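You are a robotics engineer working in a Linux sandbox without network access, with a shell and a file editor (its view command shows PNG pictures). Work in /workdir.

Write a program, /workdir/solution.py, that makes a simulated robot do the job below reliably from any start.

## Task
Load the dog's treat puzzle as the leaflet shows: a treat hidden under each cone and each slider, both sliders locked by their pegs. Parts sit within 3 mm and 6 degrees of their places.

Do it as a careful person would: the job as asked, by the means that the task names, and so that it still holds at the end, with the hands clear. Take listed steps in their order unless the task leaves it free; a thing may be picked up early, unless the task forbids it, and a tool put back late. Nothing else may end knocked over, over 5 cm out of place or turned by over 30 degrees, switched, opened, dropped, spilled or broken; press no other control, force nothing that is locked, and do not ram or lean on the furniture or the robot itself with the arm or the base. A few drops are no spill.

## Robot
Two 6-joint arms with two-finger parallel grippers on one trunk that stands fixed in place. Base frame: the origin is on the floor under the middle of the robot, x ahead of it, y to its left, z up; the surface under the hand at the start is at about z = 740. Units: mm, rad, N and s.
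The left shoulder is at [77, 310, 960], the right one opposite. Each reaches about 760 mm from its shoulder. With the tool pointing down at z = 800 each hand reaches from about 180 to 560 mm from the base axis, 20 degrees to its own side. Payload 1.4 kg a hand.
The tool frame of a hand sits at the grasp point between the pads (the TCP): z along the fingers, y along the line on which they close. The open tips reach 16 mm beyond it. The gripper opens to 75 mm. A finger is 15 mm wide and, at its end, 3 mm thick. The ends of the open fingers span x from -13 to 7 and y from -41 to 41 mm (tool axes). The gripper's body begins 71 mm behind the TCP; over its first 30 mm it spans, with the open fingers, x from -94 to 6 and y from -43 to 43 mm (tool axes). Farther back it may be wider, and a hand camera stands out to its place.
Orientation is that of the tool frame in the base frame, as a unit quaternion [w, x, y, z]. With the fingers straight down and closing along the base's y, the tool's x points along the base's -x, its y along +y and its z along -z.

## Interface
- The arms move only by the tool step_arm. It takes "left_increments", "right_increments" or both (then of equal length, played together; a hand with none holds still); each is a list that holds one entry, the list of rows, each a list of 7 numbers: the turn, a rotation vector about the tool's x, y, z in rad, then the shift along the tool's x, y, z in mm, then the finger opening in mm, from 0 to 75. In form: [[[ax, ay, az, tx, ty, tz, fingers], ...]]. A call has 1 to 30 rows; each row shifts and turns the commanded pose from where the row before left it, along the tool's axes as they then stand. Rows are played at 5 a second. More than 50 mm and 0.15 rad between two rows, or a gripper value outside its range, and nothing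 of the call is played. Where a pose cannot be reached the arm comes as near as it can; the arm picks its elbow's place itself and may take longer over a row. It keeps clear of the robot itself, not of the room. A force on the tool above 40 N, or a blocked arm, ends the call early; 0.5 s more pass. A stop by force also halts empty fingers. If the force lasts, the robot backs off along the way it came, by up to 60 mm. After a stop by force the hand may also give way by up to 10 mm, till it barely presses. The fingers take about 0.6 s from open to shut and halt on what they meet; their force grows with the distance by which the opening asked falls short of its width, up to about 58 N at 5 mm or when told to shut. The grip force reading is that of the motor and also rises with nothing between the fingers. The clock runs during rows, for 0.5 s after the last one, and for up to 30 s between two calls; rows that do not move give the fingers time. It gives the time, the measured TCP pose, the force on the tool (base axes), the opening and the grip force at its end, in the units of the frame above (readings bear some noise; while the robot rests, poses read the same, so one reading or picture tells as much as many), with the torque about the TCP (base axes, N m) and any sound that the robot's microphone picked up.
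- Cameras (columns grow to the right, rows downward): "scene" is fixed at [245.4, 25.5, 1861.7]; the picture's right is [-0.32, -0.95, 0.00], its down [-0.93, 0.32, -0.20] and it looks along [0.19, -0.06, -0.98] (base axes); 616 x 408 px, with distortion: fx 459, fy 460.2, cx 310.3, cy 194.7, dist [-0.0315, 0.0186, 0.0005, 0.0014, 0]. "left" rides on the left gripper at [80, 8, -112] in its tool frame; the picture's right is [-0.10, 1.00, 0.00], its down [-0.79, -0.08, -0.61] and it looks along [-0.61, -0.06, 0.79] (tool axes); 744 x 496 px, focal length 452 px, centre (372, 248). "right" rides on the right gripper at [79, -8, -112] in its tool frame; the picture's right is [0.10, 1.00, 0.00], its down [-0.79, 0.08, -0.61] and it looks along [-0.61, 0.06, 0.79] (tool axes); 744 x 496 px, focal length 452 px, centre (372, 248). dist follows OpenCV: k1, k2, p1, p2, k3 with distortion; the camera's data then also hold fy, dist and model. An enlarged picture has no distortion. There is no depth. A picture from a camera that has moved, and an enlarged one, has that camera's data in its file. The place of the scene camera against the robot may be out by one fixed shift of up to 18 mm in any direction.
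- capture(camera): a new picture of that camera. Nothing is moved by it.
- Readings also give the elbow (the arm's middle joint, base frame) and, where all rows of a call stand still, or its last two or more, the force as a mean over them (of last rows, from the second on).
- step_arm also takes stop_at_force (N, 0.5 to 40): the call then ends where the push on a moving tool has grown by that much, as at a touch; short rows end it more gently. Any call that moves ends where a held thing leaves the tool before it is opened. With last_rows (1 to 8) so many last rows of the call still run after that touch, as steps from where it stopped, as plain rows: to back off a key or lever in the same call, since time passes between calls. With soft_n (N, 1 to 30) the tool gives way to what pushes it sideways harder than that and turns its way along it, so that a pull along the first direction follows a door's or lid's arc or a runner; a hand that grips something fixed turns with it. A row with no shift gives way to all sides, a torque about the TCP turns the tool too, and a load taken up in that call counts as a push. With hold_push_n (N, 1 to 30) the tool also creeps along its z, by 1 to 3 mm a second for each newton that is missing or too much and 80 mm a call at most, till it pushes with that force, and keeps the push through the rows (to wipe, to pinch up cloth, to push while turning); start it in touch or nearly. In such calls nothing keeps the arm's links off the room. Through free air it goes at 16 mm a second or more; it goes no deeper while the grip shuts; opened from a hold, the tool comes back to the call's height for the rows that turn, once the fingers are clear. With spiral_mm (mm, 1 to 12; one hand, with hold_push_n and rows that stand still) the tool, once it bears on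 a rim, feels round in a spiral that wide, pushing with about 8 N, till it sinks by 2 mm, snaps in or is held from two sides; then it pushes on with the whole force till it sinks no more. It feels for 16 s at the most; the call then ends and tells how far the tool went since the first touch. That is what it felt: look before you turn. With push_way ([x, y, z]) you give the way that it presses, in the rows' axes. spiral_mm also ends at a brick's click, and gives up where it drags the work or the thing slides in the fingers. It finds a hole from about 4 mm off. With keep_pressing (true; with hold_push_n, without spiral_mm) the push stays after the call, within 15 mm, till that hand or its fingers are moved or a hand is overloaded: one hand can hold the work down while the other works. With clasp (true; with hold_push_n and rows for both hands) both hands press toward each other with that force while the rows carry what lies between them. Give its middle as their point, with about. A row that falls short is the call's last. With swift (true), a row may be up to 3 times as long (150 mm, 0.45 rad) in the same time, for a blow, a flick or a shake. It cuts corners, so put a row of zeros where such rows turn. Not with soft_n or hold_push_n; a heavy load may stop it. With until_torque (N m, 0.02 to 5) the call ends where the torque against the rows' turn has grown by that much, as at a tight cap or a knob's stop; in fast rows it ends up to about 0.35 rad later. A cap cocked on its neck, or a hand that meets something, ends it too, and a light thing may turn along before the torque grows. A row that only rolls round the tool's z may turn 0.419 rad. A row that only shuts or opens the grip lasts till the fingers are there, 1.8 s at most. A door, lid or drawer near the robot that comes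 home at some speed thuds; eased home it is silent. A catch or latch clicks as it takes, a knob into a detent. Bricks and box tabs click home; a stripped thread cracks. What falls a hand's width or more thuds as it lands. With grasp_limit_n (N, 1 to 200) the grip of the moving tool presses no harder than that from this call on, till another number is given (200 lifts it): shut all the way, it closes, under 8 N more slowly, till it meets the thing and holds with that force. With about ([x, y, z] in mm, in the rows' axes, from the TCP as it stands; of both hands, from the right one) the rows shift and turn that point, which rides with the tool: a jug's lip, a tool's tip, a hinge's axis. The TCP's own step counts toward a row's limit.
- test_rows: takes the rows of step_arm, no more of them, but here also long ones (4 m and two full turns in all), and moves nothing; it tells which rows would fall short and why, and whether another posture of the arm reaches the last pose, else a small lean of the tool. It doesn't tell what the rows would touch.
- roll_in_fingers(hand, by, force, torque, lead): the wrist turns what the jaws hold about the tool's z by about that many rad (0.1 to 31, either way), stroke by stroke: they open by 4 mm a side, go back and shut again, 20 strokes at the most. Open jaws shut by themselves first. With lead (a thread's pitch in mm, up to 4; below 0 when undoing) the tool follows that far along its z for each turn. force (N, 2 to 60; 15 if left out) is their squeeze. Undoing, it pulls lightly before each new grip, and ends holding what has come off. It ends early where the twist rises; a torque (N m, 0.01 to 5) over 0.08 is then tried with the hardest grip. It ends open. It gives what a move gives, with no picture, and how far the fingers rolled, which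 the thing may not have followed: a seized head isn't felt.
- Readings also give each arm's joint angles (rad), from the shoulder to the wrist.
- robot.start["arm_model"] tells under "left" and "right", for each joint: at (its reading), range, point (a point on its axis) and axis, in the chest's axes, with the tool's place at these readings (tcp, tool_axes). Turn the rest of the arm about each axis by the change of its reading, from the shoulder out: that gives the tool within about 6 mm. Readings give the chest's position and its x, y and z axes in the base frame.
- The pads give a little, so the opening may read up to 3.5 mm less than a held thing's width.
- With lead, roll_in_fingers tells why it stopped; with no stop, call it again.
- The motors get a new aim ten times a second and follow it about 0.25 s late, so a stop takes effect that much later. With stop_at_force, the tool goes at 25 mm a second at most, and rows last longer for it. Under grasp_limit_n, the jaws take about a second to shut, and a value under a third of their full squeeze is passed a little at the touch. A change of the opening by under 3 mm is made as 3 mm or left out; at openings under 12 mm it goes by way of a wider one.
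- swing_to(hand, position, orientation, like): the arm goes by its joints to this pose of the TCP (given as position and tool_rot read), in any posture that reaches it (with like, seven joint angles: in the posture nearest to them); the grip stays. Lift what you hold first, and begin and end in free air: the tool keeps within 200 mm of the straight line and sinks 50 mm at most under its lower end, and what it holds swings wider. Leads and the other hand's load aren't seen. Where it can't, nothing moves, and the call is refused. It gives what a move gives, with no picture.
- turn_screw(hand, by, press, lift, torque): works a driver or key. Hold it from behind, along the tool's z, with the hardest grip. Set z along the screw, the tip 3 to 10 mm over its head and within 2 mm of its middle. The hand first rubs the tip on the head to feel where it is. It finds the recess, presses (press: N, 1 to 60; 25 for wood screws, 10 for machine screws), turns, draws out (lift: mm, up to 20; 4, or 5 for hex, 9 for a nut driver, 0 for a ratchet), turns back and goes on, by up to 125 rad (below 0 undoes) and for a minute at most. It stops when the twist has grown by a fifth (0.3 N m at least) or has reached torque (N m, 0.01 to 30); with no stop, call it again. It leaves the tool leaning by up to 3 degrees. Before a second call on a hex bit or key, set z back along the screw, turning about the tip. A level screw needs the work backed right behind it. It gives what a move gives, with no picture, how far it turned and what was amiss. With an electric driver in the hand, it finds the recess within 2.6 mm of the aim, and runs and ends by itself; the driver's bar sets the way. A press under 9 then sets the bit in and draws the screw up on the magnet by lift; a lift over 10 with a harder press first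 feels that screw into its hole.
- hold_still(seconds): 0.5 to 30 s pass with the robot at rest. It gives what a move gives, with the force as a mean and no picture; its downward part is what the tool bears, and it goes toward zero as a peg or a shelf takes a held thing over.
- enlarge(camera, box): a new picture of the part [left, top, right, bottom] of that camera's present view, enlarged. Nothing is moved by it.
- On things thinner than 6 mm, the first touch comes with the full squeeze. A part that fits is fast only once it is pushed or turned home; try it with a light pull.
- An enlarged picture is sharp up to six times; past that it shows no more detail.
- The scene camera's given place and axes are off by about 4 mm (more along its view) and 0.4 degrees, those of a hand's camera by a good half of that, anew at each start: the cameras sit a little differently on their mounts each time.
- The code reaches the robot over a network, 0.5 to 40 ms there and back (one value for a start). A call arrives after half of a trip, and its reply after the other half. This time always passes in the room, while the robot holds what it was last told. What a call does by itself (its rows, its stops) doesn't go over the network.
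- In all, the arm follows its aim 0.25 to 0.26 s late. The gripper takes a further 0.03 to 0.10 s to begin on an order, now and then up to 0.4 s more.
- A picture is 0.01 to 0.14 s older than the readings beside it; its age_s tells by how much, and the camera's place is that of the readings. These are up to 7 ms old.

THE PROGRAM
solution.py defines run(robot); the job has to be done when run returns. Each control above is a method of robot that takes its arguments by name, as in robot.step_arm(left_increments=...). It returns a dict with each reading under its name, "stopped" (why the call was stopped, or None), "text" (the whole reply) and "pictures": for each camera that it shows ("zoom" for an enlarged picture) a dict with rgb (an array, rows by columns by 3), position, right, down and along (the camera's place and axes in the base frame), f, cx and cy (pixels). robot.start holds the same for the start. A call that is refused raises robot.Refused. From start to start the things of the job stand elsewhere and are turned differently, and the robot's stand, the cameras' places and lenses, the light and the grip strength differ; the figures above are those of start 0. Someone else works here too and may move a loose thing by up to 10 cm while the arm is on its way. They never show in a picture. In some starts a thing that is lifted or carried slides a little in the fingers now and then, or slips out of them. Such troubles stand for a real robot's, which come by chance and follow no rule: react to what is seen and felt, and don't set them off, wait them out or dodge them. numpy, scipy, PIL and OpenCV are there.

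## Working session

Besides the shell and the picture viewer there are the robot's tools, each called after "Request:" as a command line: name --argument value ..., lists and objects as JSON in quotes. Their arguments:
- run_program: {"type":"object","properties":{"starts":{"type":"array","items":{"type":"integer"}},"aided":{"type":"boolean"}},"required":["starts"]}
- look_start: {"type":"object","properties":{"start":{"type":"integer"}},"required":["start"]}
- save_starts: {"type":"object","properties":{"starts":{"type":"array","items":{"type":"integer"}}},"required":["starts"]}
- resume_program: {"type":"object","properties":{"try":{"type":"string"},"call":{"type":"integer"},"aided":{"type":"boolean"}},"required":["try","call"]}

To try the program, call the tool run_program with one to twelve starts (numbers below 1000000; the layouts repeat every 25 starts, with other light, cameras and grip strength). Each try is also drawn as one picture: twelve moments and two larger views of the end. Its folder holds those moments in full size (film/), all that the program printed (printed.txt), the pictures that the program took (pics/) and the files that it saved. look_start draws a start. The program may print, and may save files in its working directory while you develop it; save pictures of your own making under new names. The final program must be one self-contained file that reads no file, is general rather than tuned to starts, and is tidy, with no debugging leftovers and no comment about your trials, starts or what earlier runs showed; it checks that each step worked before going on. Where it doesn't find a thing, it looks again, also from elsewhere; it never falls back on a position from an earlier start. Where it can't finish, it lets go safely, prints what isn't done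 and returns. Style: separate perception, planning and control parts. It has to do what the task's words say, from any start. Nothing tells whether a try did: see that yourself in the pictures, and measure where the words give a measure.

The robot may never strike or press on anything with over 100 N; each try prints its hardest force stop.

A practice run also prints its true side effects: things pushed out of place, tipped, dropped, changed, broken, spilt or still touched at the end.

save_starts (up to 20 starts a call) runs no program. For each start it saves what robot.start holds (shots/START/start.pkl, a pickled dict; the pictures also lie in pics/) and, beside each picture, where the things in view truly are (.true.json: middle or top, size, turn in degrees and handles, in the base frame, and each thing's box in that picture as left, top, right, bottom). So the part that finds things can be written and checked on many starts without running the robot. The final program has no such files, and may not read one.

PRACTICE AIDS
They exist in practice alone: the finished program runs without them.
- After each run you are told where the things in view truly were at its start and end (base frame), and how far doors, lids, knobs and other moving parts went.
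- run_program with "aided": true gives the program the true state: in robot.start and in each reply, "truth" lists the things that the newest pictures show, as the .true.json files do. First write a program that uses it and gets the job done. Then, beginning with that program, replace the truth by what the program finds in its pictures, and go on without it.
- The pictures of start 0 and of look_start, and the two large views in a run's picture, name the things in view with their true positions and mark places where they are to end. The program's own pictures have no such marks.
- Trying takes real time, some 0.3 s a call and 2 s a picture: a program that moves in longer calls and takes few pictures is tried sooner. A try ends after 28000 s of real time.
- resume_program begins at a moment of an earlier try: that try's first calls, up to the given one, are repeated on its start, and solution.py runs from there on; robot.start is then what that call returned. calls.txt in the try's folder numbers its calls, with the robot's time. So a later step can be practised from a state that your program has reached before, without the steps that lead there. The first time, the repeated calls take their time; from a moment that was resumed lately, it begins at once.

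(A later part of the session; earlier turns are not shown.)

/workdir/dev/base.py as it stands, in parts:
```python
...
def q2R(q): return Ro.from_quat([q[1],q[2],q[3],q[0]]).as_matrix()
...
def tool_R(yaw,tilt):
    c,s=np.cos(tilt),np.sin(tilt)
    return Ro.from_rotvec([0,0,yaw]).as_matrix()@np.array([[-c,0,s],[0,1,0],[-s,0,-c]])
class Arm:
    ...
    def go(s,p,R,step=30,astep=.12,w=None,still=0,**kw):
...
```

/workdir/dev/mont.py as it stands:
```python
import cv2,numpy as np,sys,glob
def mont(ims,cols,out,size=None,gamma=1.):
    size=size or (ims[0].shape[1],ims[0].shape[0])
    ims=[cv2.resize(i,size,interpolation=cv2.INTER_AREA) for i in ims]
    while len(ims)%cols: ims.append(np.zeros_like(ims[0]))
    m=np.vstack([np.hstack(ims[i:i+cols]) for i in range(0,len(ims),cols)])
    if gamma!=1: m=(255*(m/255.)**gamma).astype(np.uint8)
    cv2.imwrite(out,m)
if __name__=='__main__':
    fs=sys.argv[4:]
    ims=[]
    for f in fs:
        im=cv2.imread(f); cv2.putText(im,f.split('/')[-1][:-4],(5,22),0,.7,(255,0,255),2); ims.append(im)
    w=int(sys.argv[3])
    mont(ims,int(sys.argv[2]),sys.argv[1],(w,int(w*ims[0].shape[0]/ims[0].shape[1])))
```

View /tmp/a.png

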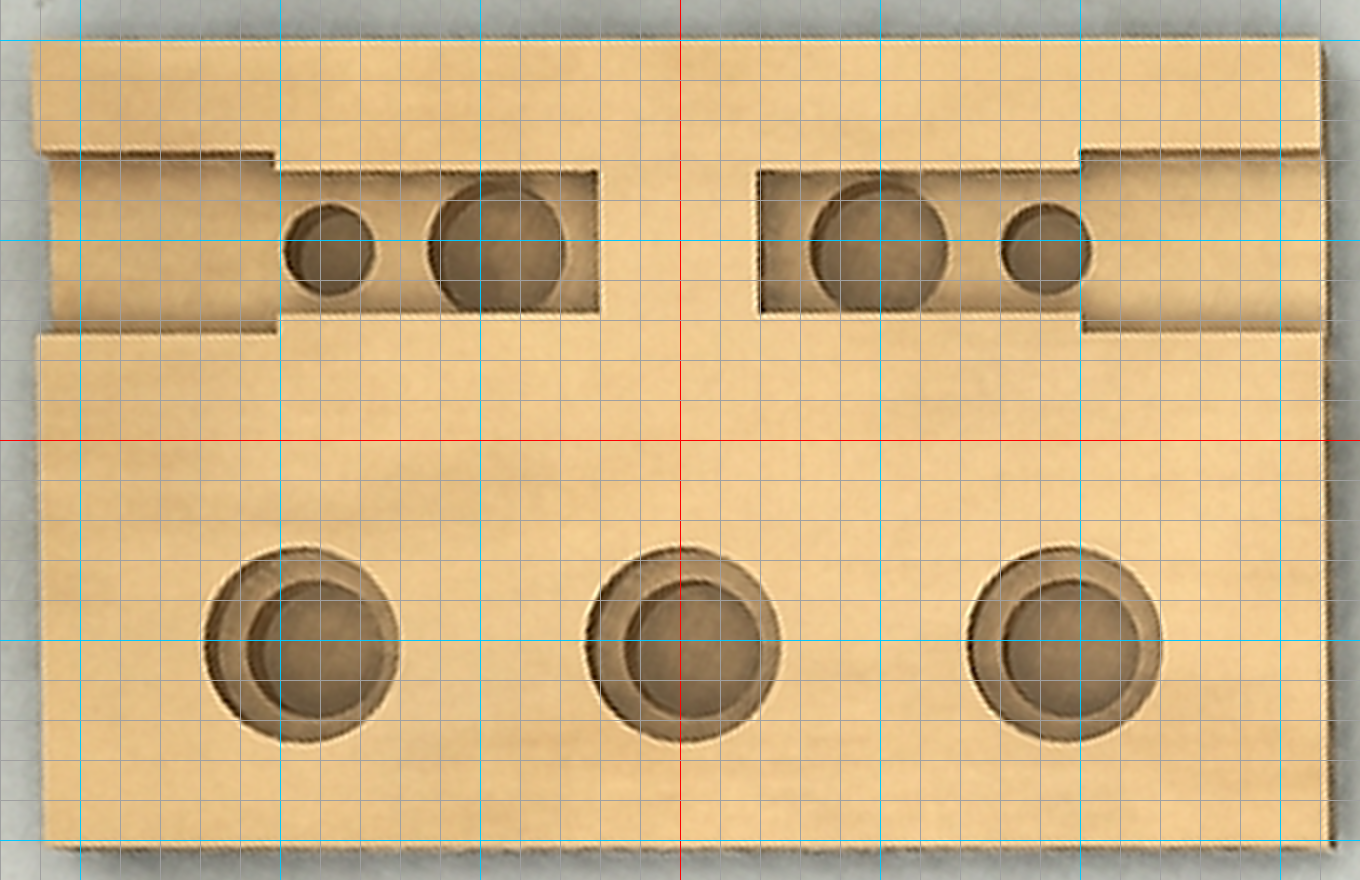

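Request:
run_program --starts '[2]' --aided true

```text
start 2: the program ran to its end; ended at 7 s after 19 calls; force stops 0; side effects: none; picture: runs/005_start2/film.png
truly, at the start (base frame, mm): puzzle board middle [425.0, -155.0, 756.0], turned -1.0 degrees; round dog treat middle [342.0, -10.0, 746.0], turned -68.0 degrees; round dog treat middle [384.0, 99.0, 746.0], turned 17.0 degrees; round dog treat middle [465.0, 214.0, 746.0], turned -79.0 degrees; round dog treat middle [286.0, -310.0, 746.0], turned -41.0 degrees; round dog treat middle [496.0, -354.0, 746.0], turned -54.0 degrees; puzzle cone middle [485.0, 19.0, 764.0], turned 107.0 degrees; puzzle cone middle [641.0, 115.0, 764.0], turned 65.0 degrees; puzzle cone middle [460.0, -495.0, 764.0], turned 33.0 degrees; puzzle slider middle [718.0, 44.0, 756.0], turned 4.0 degrees; locking peg middle [727.0, 179.0, 765.0], turned -6.0 degrees; puzzle slider middle [646.0, -369.0, 756.0], turned -48.0 degrees; locking peg middle [552.0, -317.0, 765.0], turned -88.0 degrees
truly, at the end (base frame, mm): puzzle board middle [425.0, -155.0, 756.0], turned -1.0 degrees; round dog treat middle [342.0, -10.0, 746.0], turned -68.0 degrees; round dog treat middle [384.0, 99.0, 746.0], turned 17.0 degrees; round dog treat middle [465.0, 214.0, 746.0], turned -79.0 degrees; round dog treat middle [286.0, -310.0, 746.0], turned -41.0 degrees; round dog treat middle [496.0, -354.0, 746.0], turned -54.0 degrees; puzzle cone middle [485.0, 19.0, 764.0], turned 107.0 degrees; puzzle cone middle [641.0, 115.0, 764.0], turned 65.0 degrees; puzzle cone middle [460.0, -495.0, 764.0], turned 33.0 degrees; puzzle slider middle [718.0, 44.0, 756.0], turned 4.0 degrees; locking peg middle [727.0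, 179.0, 765.0], turned -6.0 degrees; puzzle slider middle [646.0, -369.0, 756.0], turned -48.0 degrees; locking peg middle [552.0, -317.0, 765.0], turned -88.0 degrees
right cmd [ 200. -520. 1000.] err [ 2.2  0.3 -0.1] rot [-0.19 -0.17 -0.06] F [-1.1, 2.1, 0.2] w 75.0 None [] t 3.0 1.33
left cmd [ 200.  520. 1000.] err [-1.1 -0.9 -1.6] rot [ 0.34 -0.23  0.32] F [1.2, 0.9, 0.8] w 75.0 None [] t 6.6 1.58
```

```bash
cd /workdir; ls runs/005_start2/pics/*zoom.png; python3 dev/mont.py /tmp/a.png 3 616 runs/005_start2/pics/{006,007,008,009,011,013,015,017,018,019,020,021}_zoom.png
```

```text
runs/005_start2/pics/005_zoom.png
runs/005_start2/pics/006_zoom.png
runs/005_start2/pics/007_zoom.png
runs/005_start2/pics/008_zoom.png
runs/005_start2/pics/009_zoom.png
runs/005_start2/pics/010_zoom.png
runs/005_start2/pics/011_zoom.png
runs/005_start2/pics/012_zoom.png
runs/005_start2/pics/013_zoom.png
runs/005_start2/pics/014_zoom.png
runs/005_start2/pics/015_zoom.png
runs/005_start2/pics/016_zoom.png
runs/005_start2/pics/017_zoom.png
runs/005_start2/pics/018_zoom.png
runs/005_start2/pics/019_zoom.png
runs/005_start2/pics/020_zoom.png[ WARN:0@0.093] global loadsave.cpp:275 findDecoder imread_('runs/005_start2/pics/021_zoom.png'): can't open/read file: check file path/integrity
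Traceback (most recent call last):
  File "/workdir/dev/mont.py", line 15, in <module>
    mont(ims,int(sys.argv[2]),sys.argv[1],(w,int(w*ims[0].shape[0]/ims[0].shape[1])))
    ~~~~^^^^^^^^^^^^^^^^^^^^^^^^^^^^^^^^^^^^^^^^^^^^^^^^^^^^^^^^^^^^^^^^^^^^^^^^^^^^^
  File "/workdir/dev/mont.py", line 4, in mont
    ims=[cv2.resize(i,size,interpolation=cv2.INTER_AREA) for i in ims]
         ~~~~~~~~~~^^^^^^^^^^^^^^^^^^^^^^^^^^^^^^^^^^^^^
cv2.error: OpenCV(4.12.0) /io/opencv/modules/imgproc/src/resize.cpp:4208: error: (-215:Assertion failed) !ssize.empty() in function 'resize'
```

View /tmp/a.png

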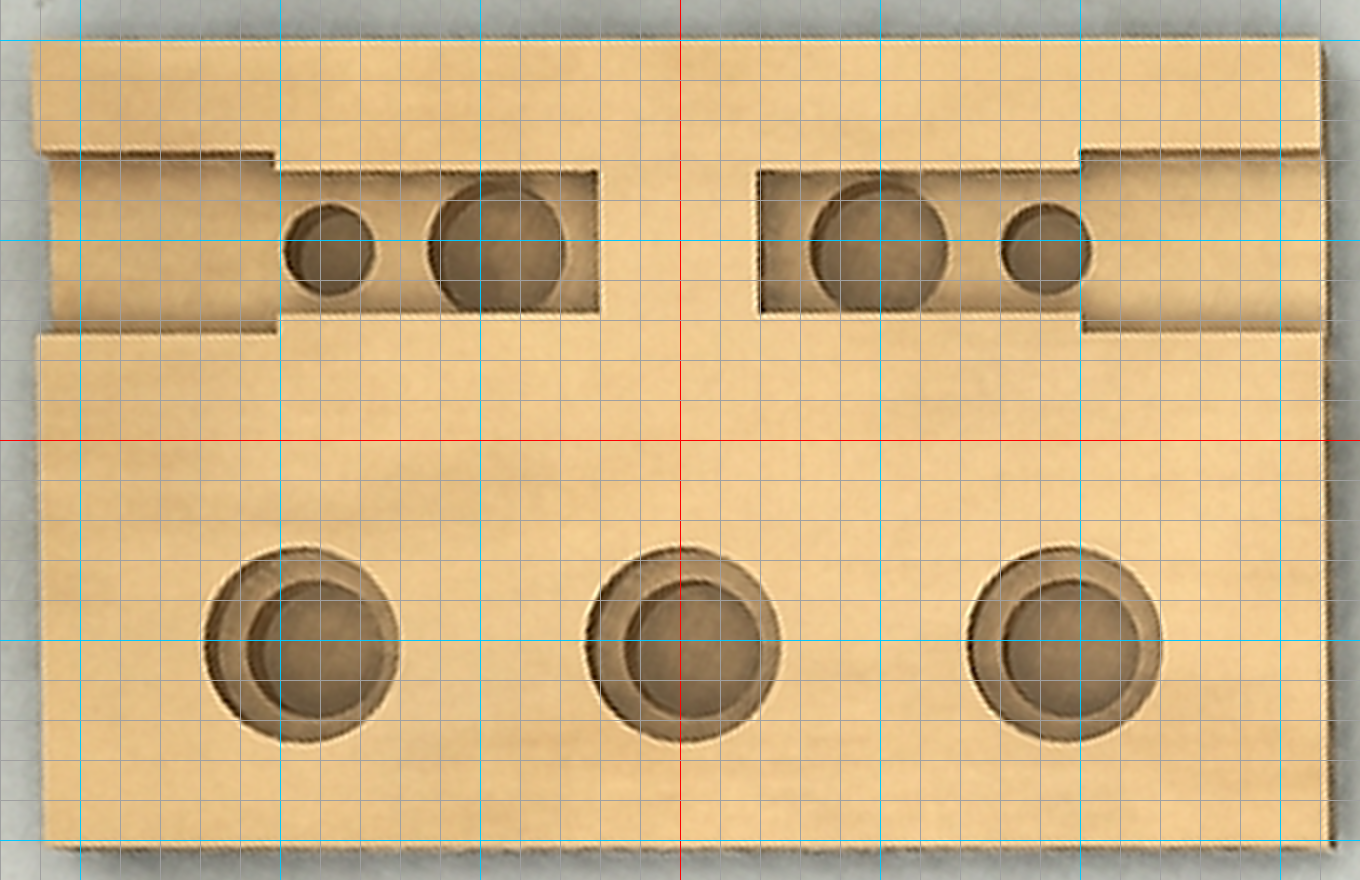

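```bash
cd /workdir; python3 dev/mont.py /tmp/a.png 3 616 runs/005_start2/pics/{005,006,008,012,013,014,016,017,018,019,020}_zoom.png
```

```text
(no output)
```

View /tmp/a.png

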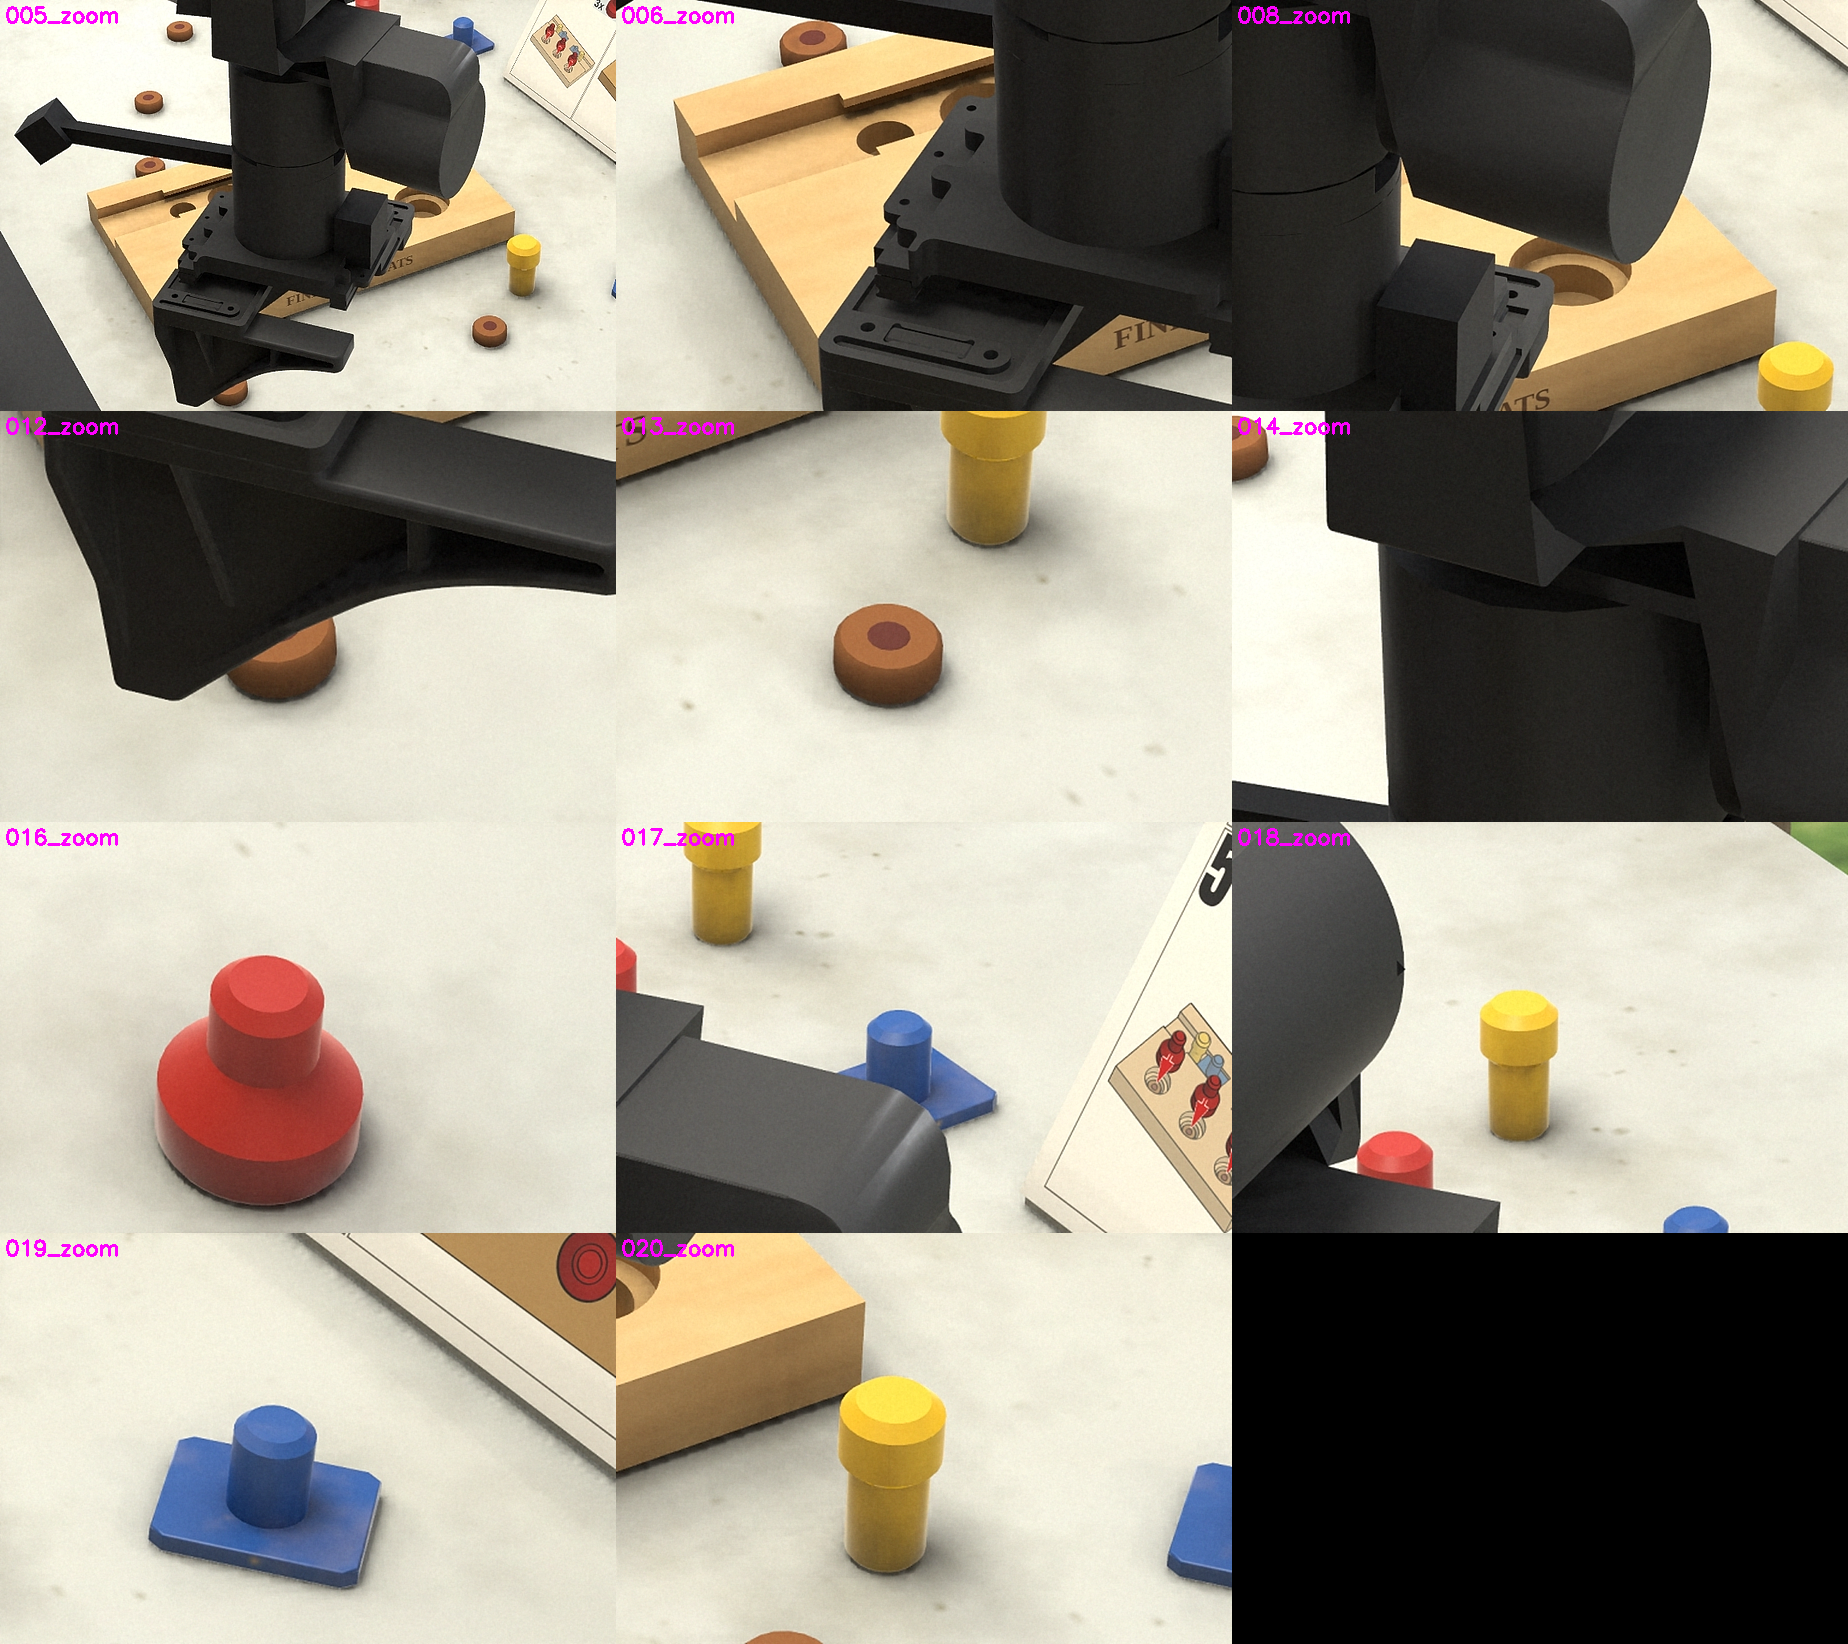

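```bash
cd /workdir; cat >> dev/base.py <<'EOF'
def Rx(a): c,s=np.cos(a),np.sin(a); return np.array([[1,0,0],[0,c,-s],[0,s,c]])
def Ry(a): c,s=np.cos(a),np.sin(a); return np.array([[c,0,s],[0,1,0],[-s,0,c]])
def Rz(a): c,s=np.cos(a),np.sin(a); return np.array([[c,-s,0],[s,c,0],[0,0,1]])
def TT(R=np.eye(3),p=(0,0,0)):
    T=np.eye(4);T[:3,:3]=R;T[:3,3]=p;return T
SIDE={'left':1,'right':-1}
def joints(r,h):
    q=r[h+'_joint angles'];s=-SIDE[h]
    return np.array([s*q[0],q[1],q[3],q[4],s*(q[5]-np.pi/2),s*q[6]])
def fk(h,a):
    return TT(Rz(a[0]),(60,300*SIDE[h],960))@TT(Ry(a[1]),(20,0,0))@TT(Ry(a[2]),(0,0,264))@TT(Ry(a[3]),(-60,0,245))@TT(Rx(a[4]),(0,0,74))@TT(Rz(a[5]))@TT(p=(44,0,166.3))
def ik(h,p,R):
    W=np.array(p)-44*R[:,0]-166.3*R[:,2]-[60,300*SIDE[h],960]
    a1=np.arctan2(W[1],W[0]);M=Rz(-a1)@R
    pitch=np.arctan2(M[0,2],M[2,2])%(2*np.pi);a5=-np.arcsin(M[1,2]);a6=np.arctan2(M[1,0],M[1,1])
    r=np.hypot(W[0],W[1])-20-74*np.sin(pitch);z=W[2]-74*np.cos(pitch)
    L1,L2,off=264,np.hypot(60,245),np.arctan2(60,245)
    c=(r*r+z*z-L1*L1-L2*L2)/(2*L1*L2)
    if abs(c)>.99: return None
    e=np.arccos(c);a2=np.arctan2(r,z)-np.arctan2(L2*np.sin(e),L1+L2*c);a3=e+off
    a=np.array([a1,a2,a3,pitch-a2-a3,a5,a6])
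    if np.any(a<np.array([-2.5,-1.5,.1,-1.5,-1.5,-2.0])) or np.any(a>np.array([2.5,2,3,1.5,1.5,2.0])): return None
    return a
EOF
cat > solution.py <<'EOF'
import sys; sys.path.insert(0,'/workdir/dev')
from base import *
def run(robot):
    log=[]
    rng=np.random.default_rng(1)
    arms={h:Arm(robot,h,log) for h in SIDE}
    for h in SIDE: arms[h].go([200,520*SIDE[h],1000],tool_R(.8*SIDE[h],0))
    r=robot.capture(camera='scene'); log.append(('cap',r))
    for h in SIDE:
        a=arms[h];n=0
        a.go([400,100*SIDE[h],950],tool_R(0,0))
        while n<24:
            b=[t for t in r['truth'] if 'board' in t['name']]
            if b: B=b[0]
            yaw=np.radians(B['yaw'])
            tgt=np.array(B['centre'])+Rz(yaw)@[rng.uniform(-110,110),rng.uniform(-60,60),17]
            rad=np.arctan2(tgt[1]-300*SIDE[h],tgt[0]-60)
            R=tool_R(rad+rng.uniform(-1.3,1.3),rng.uniform(-.3,.65))
            look=R@[-.58,0,.81]
            p=tgt-look*rng.uniform(20,130)
            if p[2]<830 or ik(h,p,R) is None or p[0]>640: continue
            if (p+R@[100,0,-120])[2]<830: continue
            if not all(ik(h,a.p+(p-a.p)*s,a.R@Ro.from_rotvec(s*Ro.from_matrix(a.R.T@R).as_rotvec()).as_matrix()) is not None for s in np.linspace(0,1,10)): continue
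            a.go(p,R,still=1); r=robot.capture(camera=h); log.append(('cap',r)); n+=1
        a.go([400,100*SIDE[h],950],tool_R(0,0))
        a.go([200,520*SIDE[h],1000],tool_R(.8*SIDE[h],0))
    pickle.dump(log,open('log.pkl','wb'))
EOF
python3 - <<'EOF'
import sys; sys.path.insert(0,'/workdir/dev')
from base import *
for e in pickle.load(open('/workdir/runs/003_start0/log.pkl','rb'))[-12:]:
    if e[0]=='go':
        r=e[4];a=joints(r,'right');T=fk('right',a)
        print(T[:3,3]-r['right_position'],np.degrees(Ro.from_matrix(T[:3,:3]@q2R(r['right_tool_rot']).T).as_rotvec()),ik('right',T[:3,3],T[:3,:3])-a)
EOF
```

```text
[-0.19  0.21 -0.08] [-0.06  0.05 -0.06] [-0. -0.  0. -0. -0. -0.]
[ 0.23 -0.43  0.07] [ 0.01 -0.05 -0.11] [-0.  0. -0.  0.  0. -0.]
[-0.06  0.11 -0.22] [-0.    0.01  0.05] [ 0. -0.  0. -0.  0.  0.]
[-0.13  0.27  0.42] [ 0.   -0.07  0.09] [-0.  0.  0. -0.  0. -0.]
[-0.06 -0.05 -0.14] [0.07 0.07 0.05] [-0.  0. -0.  0. -0. -0.]
[-0.28 -0.33 -0.2 ] [-0.07  0.13 -0.06] [ 0.  0. -0. -0.  0.  0.]
```

Request:
run_program --starts '[1,5,9]' --aided true

```text
start 1: the program ran to its end; ended at 133 s after 105 calls; force stops 0; side effects: none; picture: runs/006_start1/film.png
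truly, at the start (base frame, mm): puzzle board middle [450.0, -116.0, 756.0], turned -17.0 degrees; round dog treat middle [422.0, 118.0, 746.0], turned -89.0 degrees; round dog treat middle [307.0, 76.0, 746.0], turned -29.0 degrees; round dog treat middle [365.0, 141.0, 746.0], turned 57.0 degrees; round dog treat middle [472.0, -309.0, 746.0], turned 81.0 degrees; round dog treat middle [383.0, -357.0, 746.0], turned -41.0 degrees; puzzle cone middle [506.0, 87.0, 764.0], turned -71.0 degrees; puzzle cone middle [499.0, 301.0, 764.0], turned 8.0 degrees; puzzle cone middle [593.0, -464.0, 764.0], turned -143.0 degrees; puzzle slider middle [588.0, 137.0, 756.0], turned -147.0 degrees; locking peg middle [560.0, 218.0, 765.0], turned -100.0 degrees; puzzle slider middle [707.0, -344.0, 756.0], turned -98.0 degrees; locking peg middle [670.0, -271.0, 765.0], turned -29.0 degrees
truly, at the end (base frame, mm): puzzle board middle [450.0, -116.0, 756.0], turned -17.0 degrees; round dog treat middle [422.0, 118.0, 746.0], turned -89.0 degrees; round dog treat middle [307.0, 76.0, 746.0], turned -29.0 degrees; round dog treat middle [365.0, 141.0, 746.0], turned 57.0 degrees; round dog treat middle [472.0, -309.0, 746.0], turned 81.0 degrees; round dog treat middle [383.0, -357.0, 746.0], turned -41.0 degrees; puzzle cone middle [506.0, 87.0, 764.0], turned -71.0 degrees; puzzle cone middle [499.0, 301.0, 764.0], turned 8.0 degrees; puzzle cone middle [593.0, -464.0, 764.0], turned -143.0 degrees; puzzle slider middle [588.0, 137.0, 756.0], turned -147.0 degrees; locking peg middle [560.0, 218.0, 765.0], turned -100.0 degrees; puzzle slider middle [707.0, -344.0, 756.0], turned -98.0 degrees; locking peg middle [670.0, -271.0, 765.0], turned -29.0 degrees
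0.12] rot [ 0.14  0.37 -0.  ] F [-0.8, -1.0, -0.5] w 74.9 None [] t 92.4 1.99
right cmd [ 491.22 -233.85  880.73] err [-1.62 -0.75 -1.13] rot [ 0.23 -0.04 -0.23] F [-2.8, -0.8, 0.3] w 74.9 None [] t 95.3 1.69
right cmd [ 366.04 -102.7   850.5 ] err [ 0.76  1.6  -1.4 ] rot [0.08 0.42 0.19] F [1.6, 0.9, 0.3] w 74.9 None [] t 97.8 1.29
right cmd [309.8  -54.64 870.62] err [1.   0.14 1.08] rot [-0.02 -0.19 -0.04] F [-2.2, -1.3, -1.0] w 74.9 None [] t 99.2 0.72
right cmd [312.03 -31.85 834.14] err [-0.53 -0.05  0.16] rot [0.24 0.31 0.05] F [-0.4, -1.2, -0.2] w 74.9 None [] t 100.5 0.69
right cmd [ 316.93 -149.33  841.63] err [-0.43  1.73 -1.73] rot [-0.1 -0.2 -0.4] F [1.3, 0.8, 0.2] w 74.9 None [] t 103.8 2.13
right cmd [316.57 -69.25 848.8 ] err [ 0.93  0.65 -1.8 ] rot [0.19 0.13 0.07] F [-1.4, -2.0, -0.6] w 74.9 None [] t 105.5 1.0
right cmd [ 418.88 -117.74  833.84] err [ 0.92 -0.66  1.16] rot [ 0.02 -0.02 -0.19] F [-0.1, 0.5, 0.4] w 74.9 None [] t 107.0 0.87
right cmd [331.93 -72.07 830.81] err [0.57 0.27 0.69] rot [-0.13 -0.47 -0.02] F [-1.7, -0.5, 0.9] w 74.9 None [] t 109.2 1.2
right cmd [347.24 -82.71 850.76] err [ 0.26 -0.89  1.44] rot [-0.05  0.42 -0.34] F [0.6, 0.1, -1.0] w 74.9 None [] t 110.5 0.78
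right cmd [394.7  -80.6  858.28] err [-0.3  -0.3   1.22] rot [0.32 0.11 0.27] F [-0.9, -0.4, 0.0] w 74.9 None [] t 112.2 1.0
right cmd [ 444.93 -168.88  874.11] err [-0.03  0.38 -2.11] rot [-0.01  0.06 -0.39] F [3.3, 1.4, -0.9] w 74.9 None [] t 115.3 1.76
right cmd [ 366.67 -186.32  885.35] err [-0.77 -1.18 -0.95] rot [ 0.34  0.14 -0.19] F [1.3, 0.6, -0.5] w 74.9 None [] t 116.6 0.78
right cmd [ 321.31 -118.89  835.84] err [ 1.29 -0.91  0.26] rot [-0.15 -0.01  0.14] F [0.6, 0.4, 0.8] w 74.9 None [] t 118.7 1.46
right cmd [274.64 -76.31 862.49] err [ 0.36  0.21 -0.69] rot [ 0.03  0.14 -0.  ] F [1.0, 0.7, -0.7] w 74.9 None [] t 120.7 1.27
right cmd [295.68 -65.54 830.68] err [-0.38 -0.96  0.82] rot [ 0.05  0.21 -0.46] F [0.4, 0.0, -0.7] w 74.9 None [] t 122.8 1.26
right cmd [ 372.36 -130.44  848.48] err [ 2.24  0.54 -0.08] rot [ 0.06 -0.02 -0.32] F [-2.9, -0.7, 0.3] w 74.9 None [] t 125.3 1.58
right cmd [382.04 -90.53 880.3 ] err [ 0.06 -0.27 -0.1 ] rot [ 0.   -0.09  0.09] F [1.0, 1.2, 1.6] w 74.9 None [] t 128.0 1.52
right cmd [ 400. -100.  950.] err [ 0.7 -0.8 -1.6] rot [0.11 0.34 0.  ] F [-4.1, -2.8, -1.5] w 74.9 None [] t 129.1 0.72
right cmd [ 200. -520. 1000.] err [-1.6  1.  -0.9] rot [ 0.    0.   -0.21] F [-1.7, 2.6, -2.0] w 74.9 None [] t 132.9 2.3

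start 5: the program ran to its end; ended at 147 s after 105 calls; force stops 0; side effects: none; picture: runs/006_start5/film.png
truly, at the start (base frame, mm): puzzle board middle [419.0, -113.0, 756.0], turned -176.0 degrees; round dog treat middle [347.0, 39.0, 746.0], turned 175.0 degrees; round dog treat middle [431.0, 172.0, 746.0], turned -67.0 degrees; round dog treat middle [477.0, 260.0, 746.0], turned 112.0 degrees; round dog treat middle [352.0, -269.0, 746.0], turned -36.0 degrees; round dog treat middle [470.0, -485.0, 746.0], turned 19.0 degrees; puzzle cone middle [499.0, 123.0, 764.0], turned 133.0 degrees; puzzle cone middle [597.0, 276.0, 764.0], turned -53.0 degrees; puzzle cone middle [634.0, -461.0, 764.0], turned 125.0 degrees; puzzle slider middle [607.0, 109.0, 756.0], turned 84.0 degrees; locking peg middle [706.0, 203.0, 765.0], turned -96.0 degrees; puzzle slider middle [434.0, -274.0, 756.0], turned -16.0 degrees; locking peg middle [594.0, -303.0, 765.0], turned -28.0 degrees
truly, at the end (base frame, mm): puzzle board middle [419.0, -113.0, 756.0], turned -176.0 degrees; round dog treat middle [347.0, 39.0, 746.0], turned 175.0 degrees; round dog treat middle [431.0, 172.0, 746.0], turned -67.0 degrees; round dog treat middle [477.0, 260.0, 746.0], turned 112.0 degrees; round dog treat middle [352.0, -269.0, 746.0], turned -36.0 degrees; round dog treat middle [470.0, -485.0, 746.0], turned 19.0 degrees; puzzle cone middle [499.0, 123.0, 764.0], turned 133.0 degrees; puzzle cone middle [597.0, 276.0, 764.0], turned -53.0 degrees; puzzle cone middle [634.0, -461.0, 764.0], turned 125.0 degrees; puzzle slider middle [607.0, 109.0, 756.0], turned 84.0 degrees; locking peg middle [706.0, 203.0, 765.0], turned -96.0 degrees;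 puzzle slider middle [434.0, -274.0, 756.0], turned -16.0 degrees; locking peg middle [594.0, -303.0, 765.0], turned -28.0 degrees
 [-1.6, -1.2, 0.4] w 75.1 None [] t 97.6 1.81
right cmd [ 415.56 -109.8   838.65] err [ 0.34 -0.3  -0.05] rot [ 0.16 -0.37 -0.36] F [-1.8, 0.0, -0.1] w 75.1 None [] t 99.7 1.08
right cmd [ 432.35 -117.21  843.87] err [-0.25 -0.19 -1.07] rot [-0.1   0.14 -0.37] F [2.6, 1.2, -0.1] w 75.1 None [] t 101.7 1.07
right cmd [417.32 -33.11 837.55] err [ 0.68 -0.09  0.25] rot [ 0.15  0.08 -0.02] F [-1.7, -1.7, 0.4] w 75.1 None [] t 105.0 1.92
right cmd [ 318.24 -160.58  862.25] err [ 0.66 -0.12 -1.15] rot [-0.18 -0.27 -0.05] F [1.3, -0.4, -0.2] w 75.1 None [] t 108.4 1.77
right cmd [ 393.8  -143.04  841.07] err [-0.3  -0.46 -1.07] rot [-0.19  0.05 -0.35] F [0.5, 0.6, -0.2] w 75.1 None [] t 110.2 0.93
right cmd [ 460.26 -125.49  844.18] err [ 0.04  0.99 -0.18] rot [ 0.04 -0.28  0.24] F [-2.9, -1.6, 0.1] w 75.1 None [] t 111.5 0.79
right cmd [398.83 -87.4  831.65] err [ 1.27 -0.1  -0.65] rot [0.22 0.15 0.3 ] F [1.6, 1.0, -0.1] w 75.1 None [] t 114.6 1.72
right cmd [ 411.3  -193.99  861.63] err [ 1.    0.59 -1.23] rot [ 0.02  0.02 -0.08] F [2.0, 0.3, -1.5] w 75.1 None [] t 118.8 2.26
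right cmd [ 369.17 -130.77  833.48] err [ 0.83 -0.03 -1.08] rot [0.06 0.1  0.33] F [0.6, 0.4, -0.7] w 75.1 None [] t 122.7 2.19
right cmd [ 294.63 -131.45  880.73] err [ 0.77  0.05 -0.93] rot [-0.13 -0.31 -0.04] F [1.4, 0.2, -0.5] w 75.1 None [] t 126.7 2.28
right cmd [335.15 -93.88 850.5 ] err [ 0.15 -0.82 -0.7 ] rot [-0.23  0.26  0.55] F [1.6, 0.3, -0.2] w 75.1 None [] t 130.0 1.85
right cmd [464.95 -95.02 870.62] err [ 1.75 -0.78 -0.42] rot [-0.08 -0.03  0.38] F [-2.8, -0.3, -0.2] w 75.1 None [] t 131.8 0.98
right cmd [470.47 -88.51 834.14] err [-0.07 -0.19 -1.14] rot [-0.17  0.29  0.19] F [-1.1, -1.1, -1.1] w 75.1 None [] t 133.3 1.01
right cmd [320.32 -87.25 885.02] err [ 1.58 -0.85 -0.02] rot [-0.13 -0.2  -0.1 ] F [2.4, 1.9, 0.3] w 75.1 None [] t 135.8 1.48
right cmd [ 485.24 -120.84  841.63] err [ 1.36 -0.06  0.37] rot [ 0.14 -0.05  0.04] F [-2.4, -2.7, -0.3] w 75.1 None [] t 138.1 1.34
right cmd [ 298.98 -119.25  876.78] err [ 0.72 -1.75 -0.08] rot [-0.31 -0.06  0.22] F [2.3, 0.7, 0.3] w 75.1 None [] t 140.3 1.2
right cmd [ 436.15 -167.86  848.8 ] err [ 1.45 -0.34 -0.6 ] rot [-0.18  0.19 -0.03] F [-3.4, -0.3, 0.5] w 75.1 None [] t 142.0 1.02
right cmd [ 400. -100.  950.] err [ 1.2 -1.1  0. ] rot [0.   0.   0.11] F [-3.2, -1.1, -0.5] w 75.1 None [] t 143.6 0.96
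right cmd [ 200. -520. 1000.] err [ 2.4 -0.3  1. ] rot [-0.11  0.04  0.19] F [-0.8, 0.1, -1.2] w 75.1 None [] t 147.3 2.51

start 9: the program ran to its end; ended at 139 s after 105 calls; force stops 0; side effects: none; picture: runs/006_start9/film.png
truly, at the start (base frame, mm): puzzle board middle [496.0, -104.0, 756.0], turned 6.0 degrees; round dog treat middle [491.0, 74.0, 746.0], turned 129.0 degrees; round dog treat middle [443.0, 142.0, 746.0], turned -142.0 degrees; round dog treat middle [290.0, 175.0, 746.0], turned -98.0 degrees; round dog treat middle [365.0, -258.0, 746.0], turned -113.0 degrees; round dog treat middle [430.0, -305.0, 746.0], turned 157.0 degrees; puzzle cone middle [530.0, 177.0, 764.0], turned -71.0 degrees; puzzle cone middle [507.0, 279.0, 764.0], turned -155.0 degrees; puzzle cone middle [574.0, -428.0, 764.0], turned 15.0 degrees; puzzle slider middle [614.0, 75.0, 756.0], turned -149.0 degrees; locking peg middle [604.0, 253.0, 765.0], turned -2.0 degrees; puzzle slider middle [557.0, -313.0, 756.0], turned 86.0 degrees; locking peg middle [495.0, -257.0, 765.0], turned 31.0 degrees
truly, at the end (base frame, mm): puzzle board middle [496.0, -104.0, 756.0], turned 6.0 degrees; round dog treat middle [491.0, 74.0, 746.0], turned 129.0 degrees; round dog treat middle [443.0, 142.0, 746.0], turned -142.0 degrees; round dog treat middle [290.0, 175.0, 746.0], turned -98.0 degrees; round dog treat middle [365.0, -258.0, 746.0], turned -113.0 degrees; round dog treat middle [430.0, -305.0, 746.0], turned 157.0 degrees; puzzle cone middle [530.0, 177.0, 764.0], turned -71.0 degrees; puzzle cone middle [507.0, 279.0, 764.0], turned -155.0 degrees; puzzle cone middle [574.0, -428.0, 764.0], turned 15.0 degrees; puzzle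 slider middle [614.0, 75.0, 756.0], turned -149.0 degrees; locking peg middle [604.0, 253.0, 765.0], turned -2.0 degrees; puzzle slider middle [557.0, -313.0, 756.0], turned 86.0 degrees; locking peg middle [495.0, -257.0, 765.0], turned 31.0 degrees
[-2.4, -2.0, -1.3] w 75.0 None [] t 86.0 0.73
right cmd [ 492.65 -120.6   846.94] err [-0.05 -0.5   0.86] rot [-0.01 -0.02 -0.29] F [-5.4, -1.6, -0.7] w 75.0 None [] t 90.3 2.32
right cmd [ 462.52 -128.07  845.23] err [-1.12 -0.53 -0.23] rot [-0.38  0.37  0.21] F [2.5, 0.9, 0.0] w 75.0 None [] t 91.7 0.77
right cmd [ 364.26 -173.59  838.73] err [0.14 0.19 0.17] rot [0.04 0.12 0.12] F [1.3, 1.5, -0.3] w 75.0 None [] t 94.6 1.52
right cmd [ 384.67 -111.46  848.06] err [0.43 0.86 0.24] rot [ 0.1  -0.19 -0.32] F [-2.2, -1.6, 0.4] w 75.0 None [] t 96.0 0.71
right cmd [ 398.32 -196.4   852.5 ] err [-1.62  0.1  -0.2 ] rot [ 0.01  0.45 -0.07] F [1.9, 1.7, 0.0] w 75.0 None [] t 99.0 1.49
right cmd [ 528.44 -116.8   834.21] err [3.56 0.7  2.79] rot [ 0.4  -0.62  0.08] F [-4.5, -1.3, -0.4] w 75.0 None [] t 102.5 2.09
right cmd [ 452.36 -140.42  856.2 ] err [ 1.14 -0.38  0.7 ] rot [-0.09  0.16 -0.43] F [2.4, 2.2, -0.2] w 75.0 None [] t 104.5 1.19
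right cmd [ 386.01 -110.76  848.05] err [-1.21 -0.44  0.25] rot [ 0.28  0.29 -0.15] F [1.4, 1.7, -0.6] w 75.0 None [] t 106.7 1.31
right cmd [ 367.23 -121.9   851.58] err [-0.23 -0.3   0.82] rot [-0.07  0.48  0.04] F [0.2, 1.6, 0.0] w 75.0 None [] t 108.8 1.25
right cmd [ 418.16 -190.61  873.86] err [-0.06 -0.19  0.64] rot [ 0.31  0.05 -0.3 ] F [-1.4, -1.2, -0.4] w 75.0 None [] t 111.4 1.47
right cmd [380.17 -73.38 846.57] err [-0.27 -0.12  0.53] rot [-0.    0.35 -0.16] F [-2.1, -1.8, 1.6] w 75.0 None [] t 116.4 2.88
right cmd [ 490.35 -170.93  841.84] err [-0.35 -0.57  0.06] rot [ 0.06  0.27 -0.08] F [-0.1, -0.1, -0.6] w 75.0 None [] t 121.5 2.95
right cmd [ 378.4  -174.09  844.74] err [-1.    0.09  0.16] rot [-0.01  0.64 -0.03] F [1.1, 0.5, 0.3] w 75.0 None [] t 123.3 1.0
right cmd [492.41 -83.97 842.48] err [ 0.49 -0.13  0.82] rot [ 0.39 -0.01  0.3 ] F [-3.5, -0.9, -0.3] w 75.0 None [] t 127.5 2.46
right cmd [ 482.75 -131.45  875.09] err [23.05  7.45 -3.29] rot [ 1.9  -5.34 -0.25] F [3.1, 1.7, -0.8] w 75.0 None [] t 129.5 1.24
right cmd [ 310.24 -153.55  843.44] err [0.76 0.95 2.76] rot [ 0.07  0.43 -0.36] F [0.9, 1.3, -0.7] w 75.0 None [] t 131.7 1.27
right cmd [364.03 -52.02 836.06] err [-0.93 -0.38  1.14] rot [ 0.52  0.29 -0.14] F [-1.2, -1.2, -0.4] w 75.0 None [] t 133.7 1.12
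right cmd [ 400. -100.  950.] err [ 0.4 -0.1  0.3] rot [ 0.11  0.   -0.11] F [-3.2, -1.0, -1.0] w 75.0 None [] t 135.2 0.92
right cmd [ 200. -520. 1000.] err [ 0.6 -0.6  0. ] rot [-0.08  0.41  0.19] F [-0.9, 1.3, -1.4] w 75.0 None [] t 139.0 2.19
```

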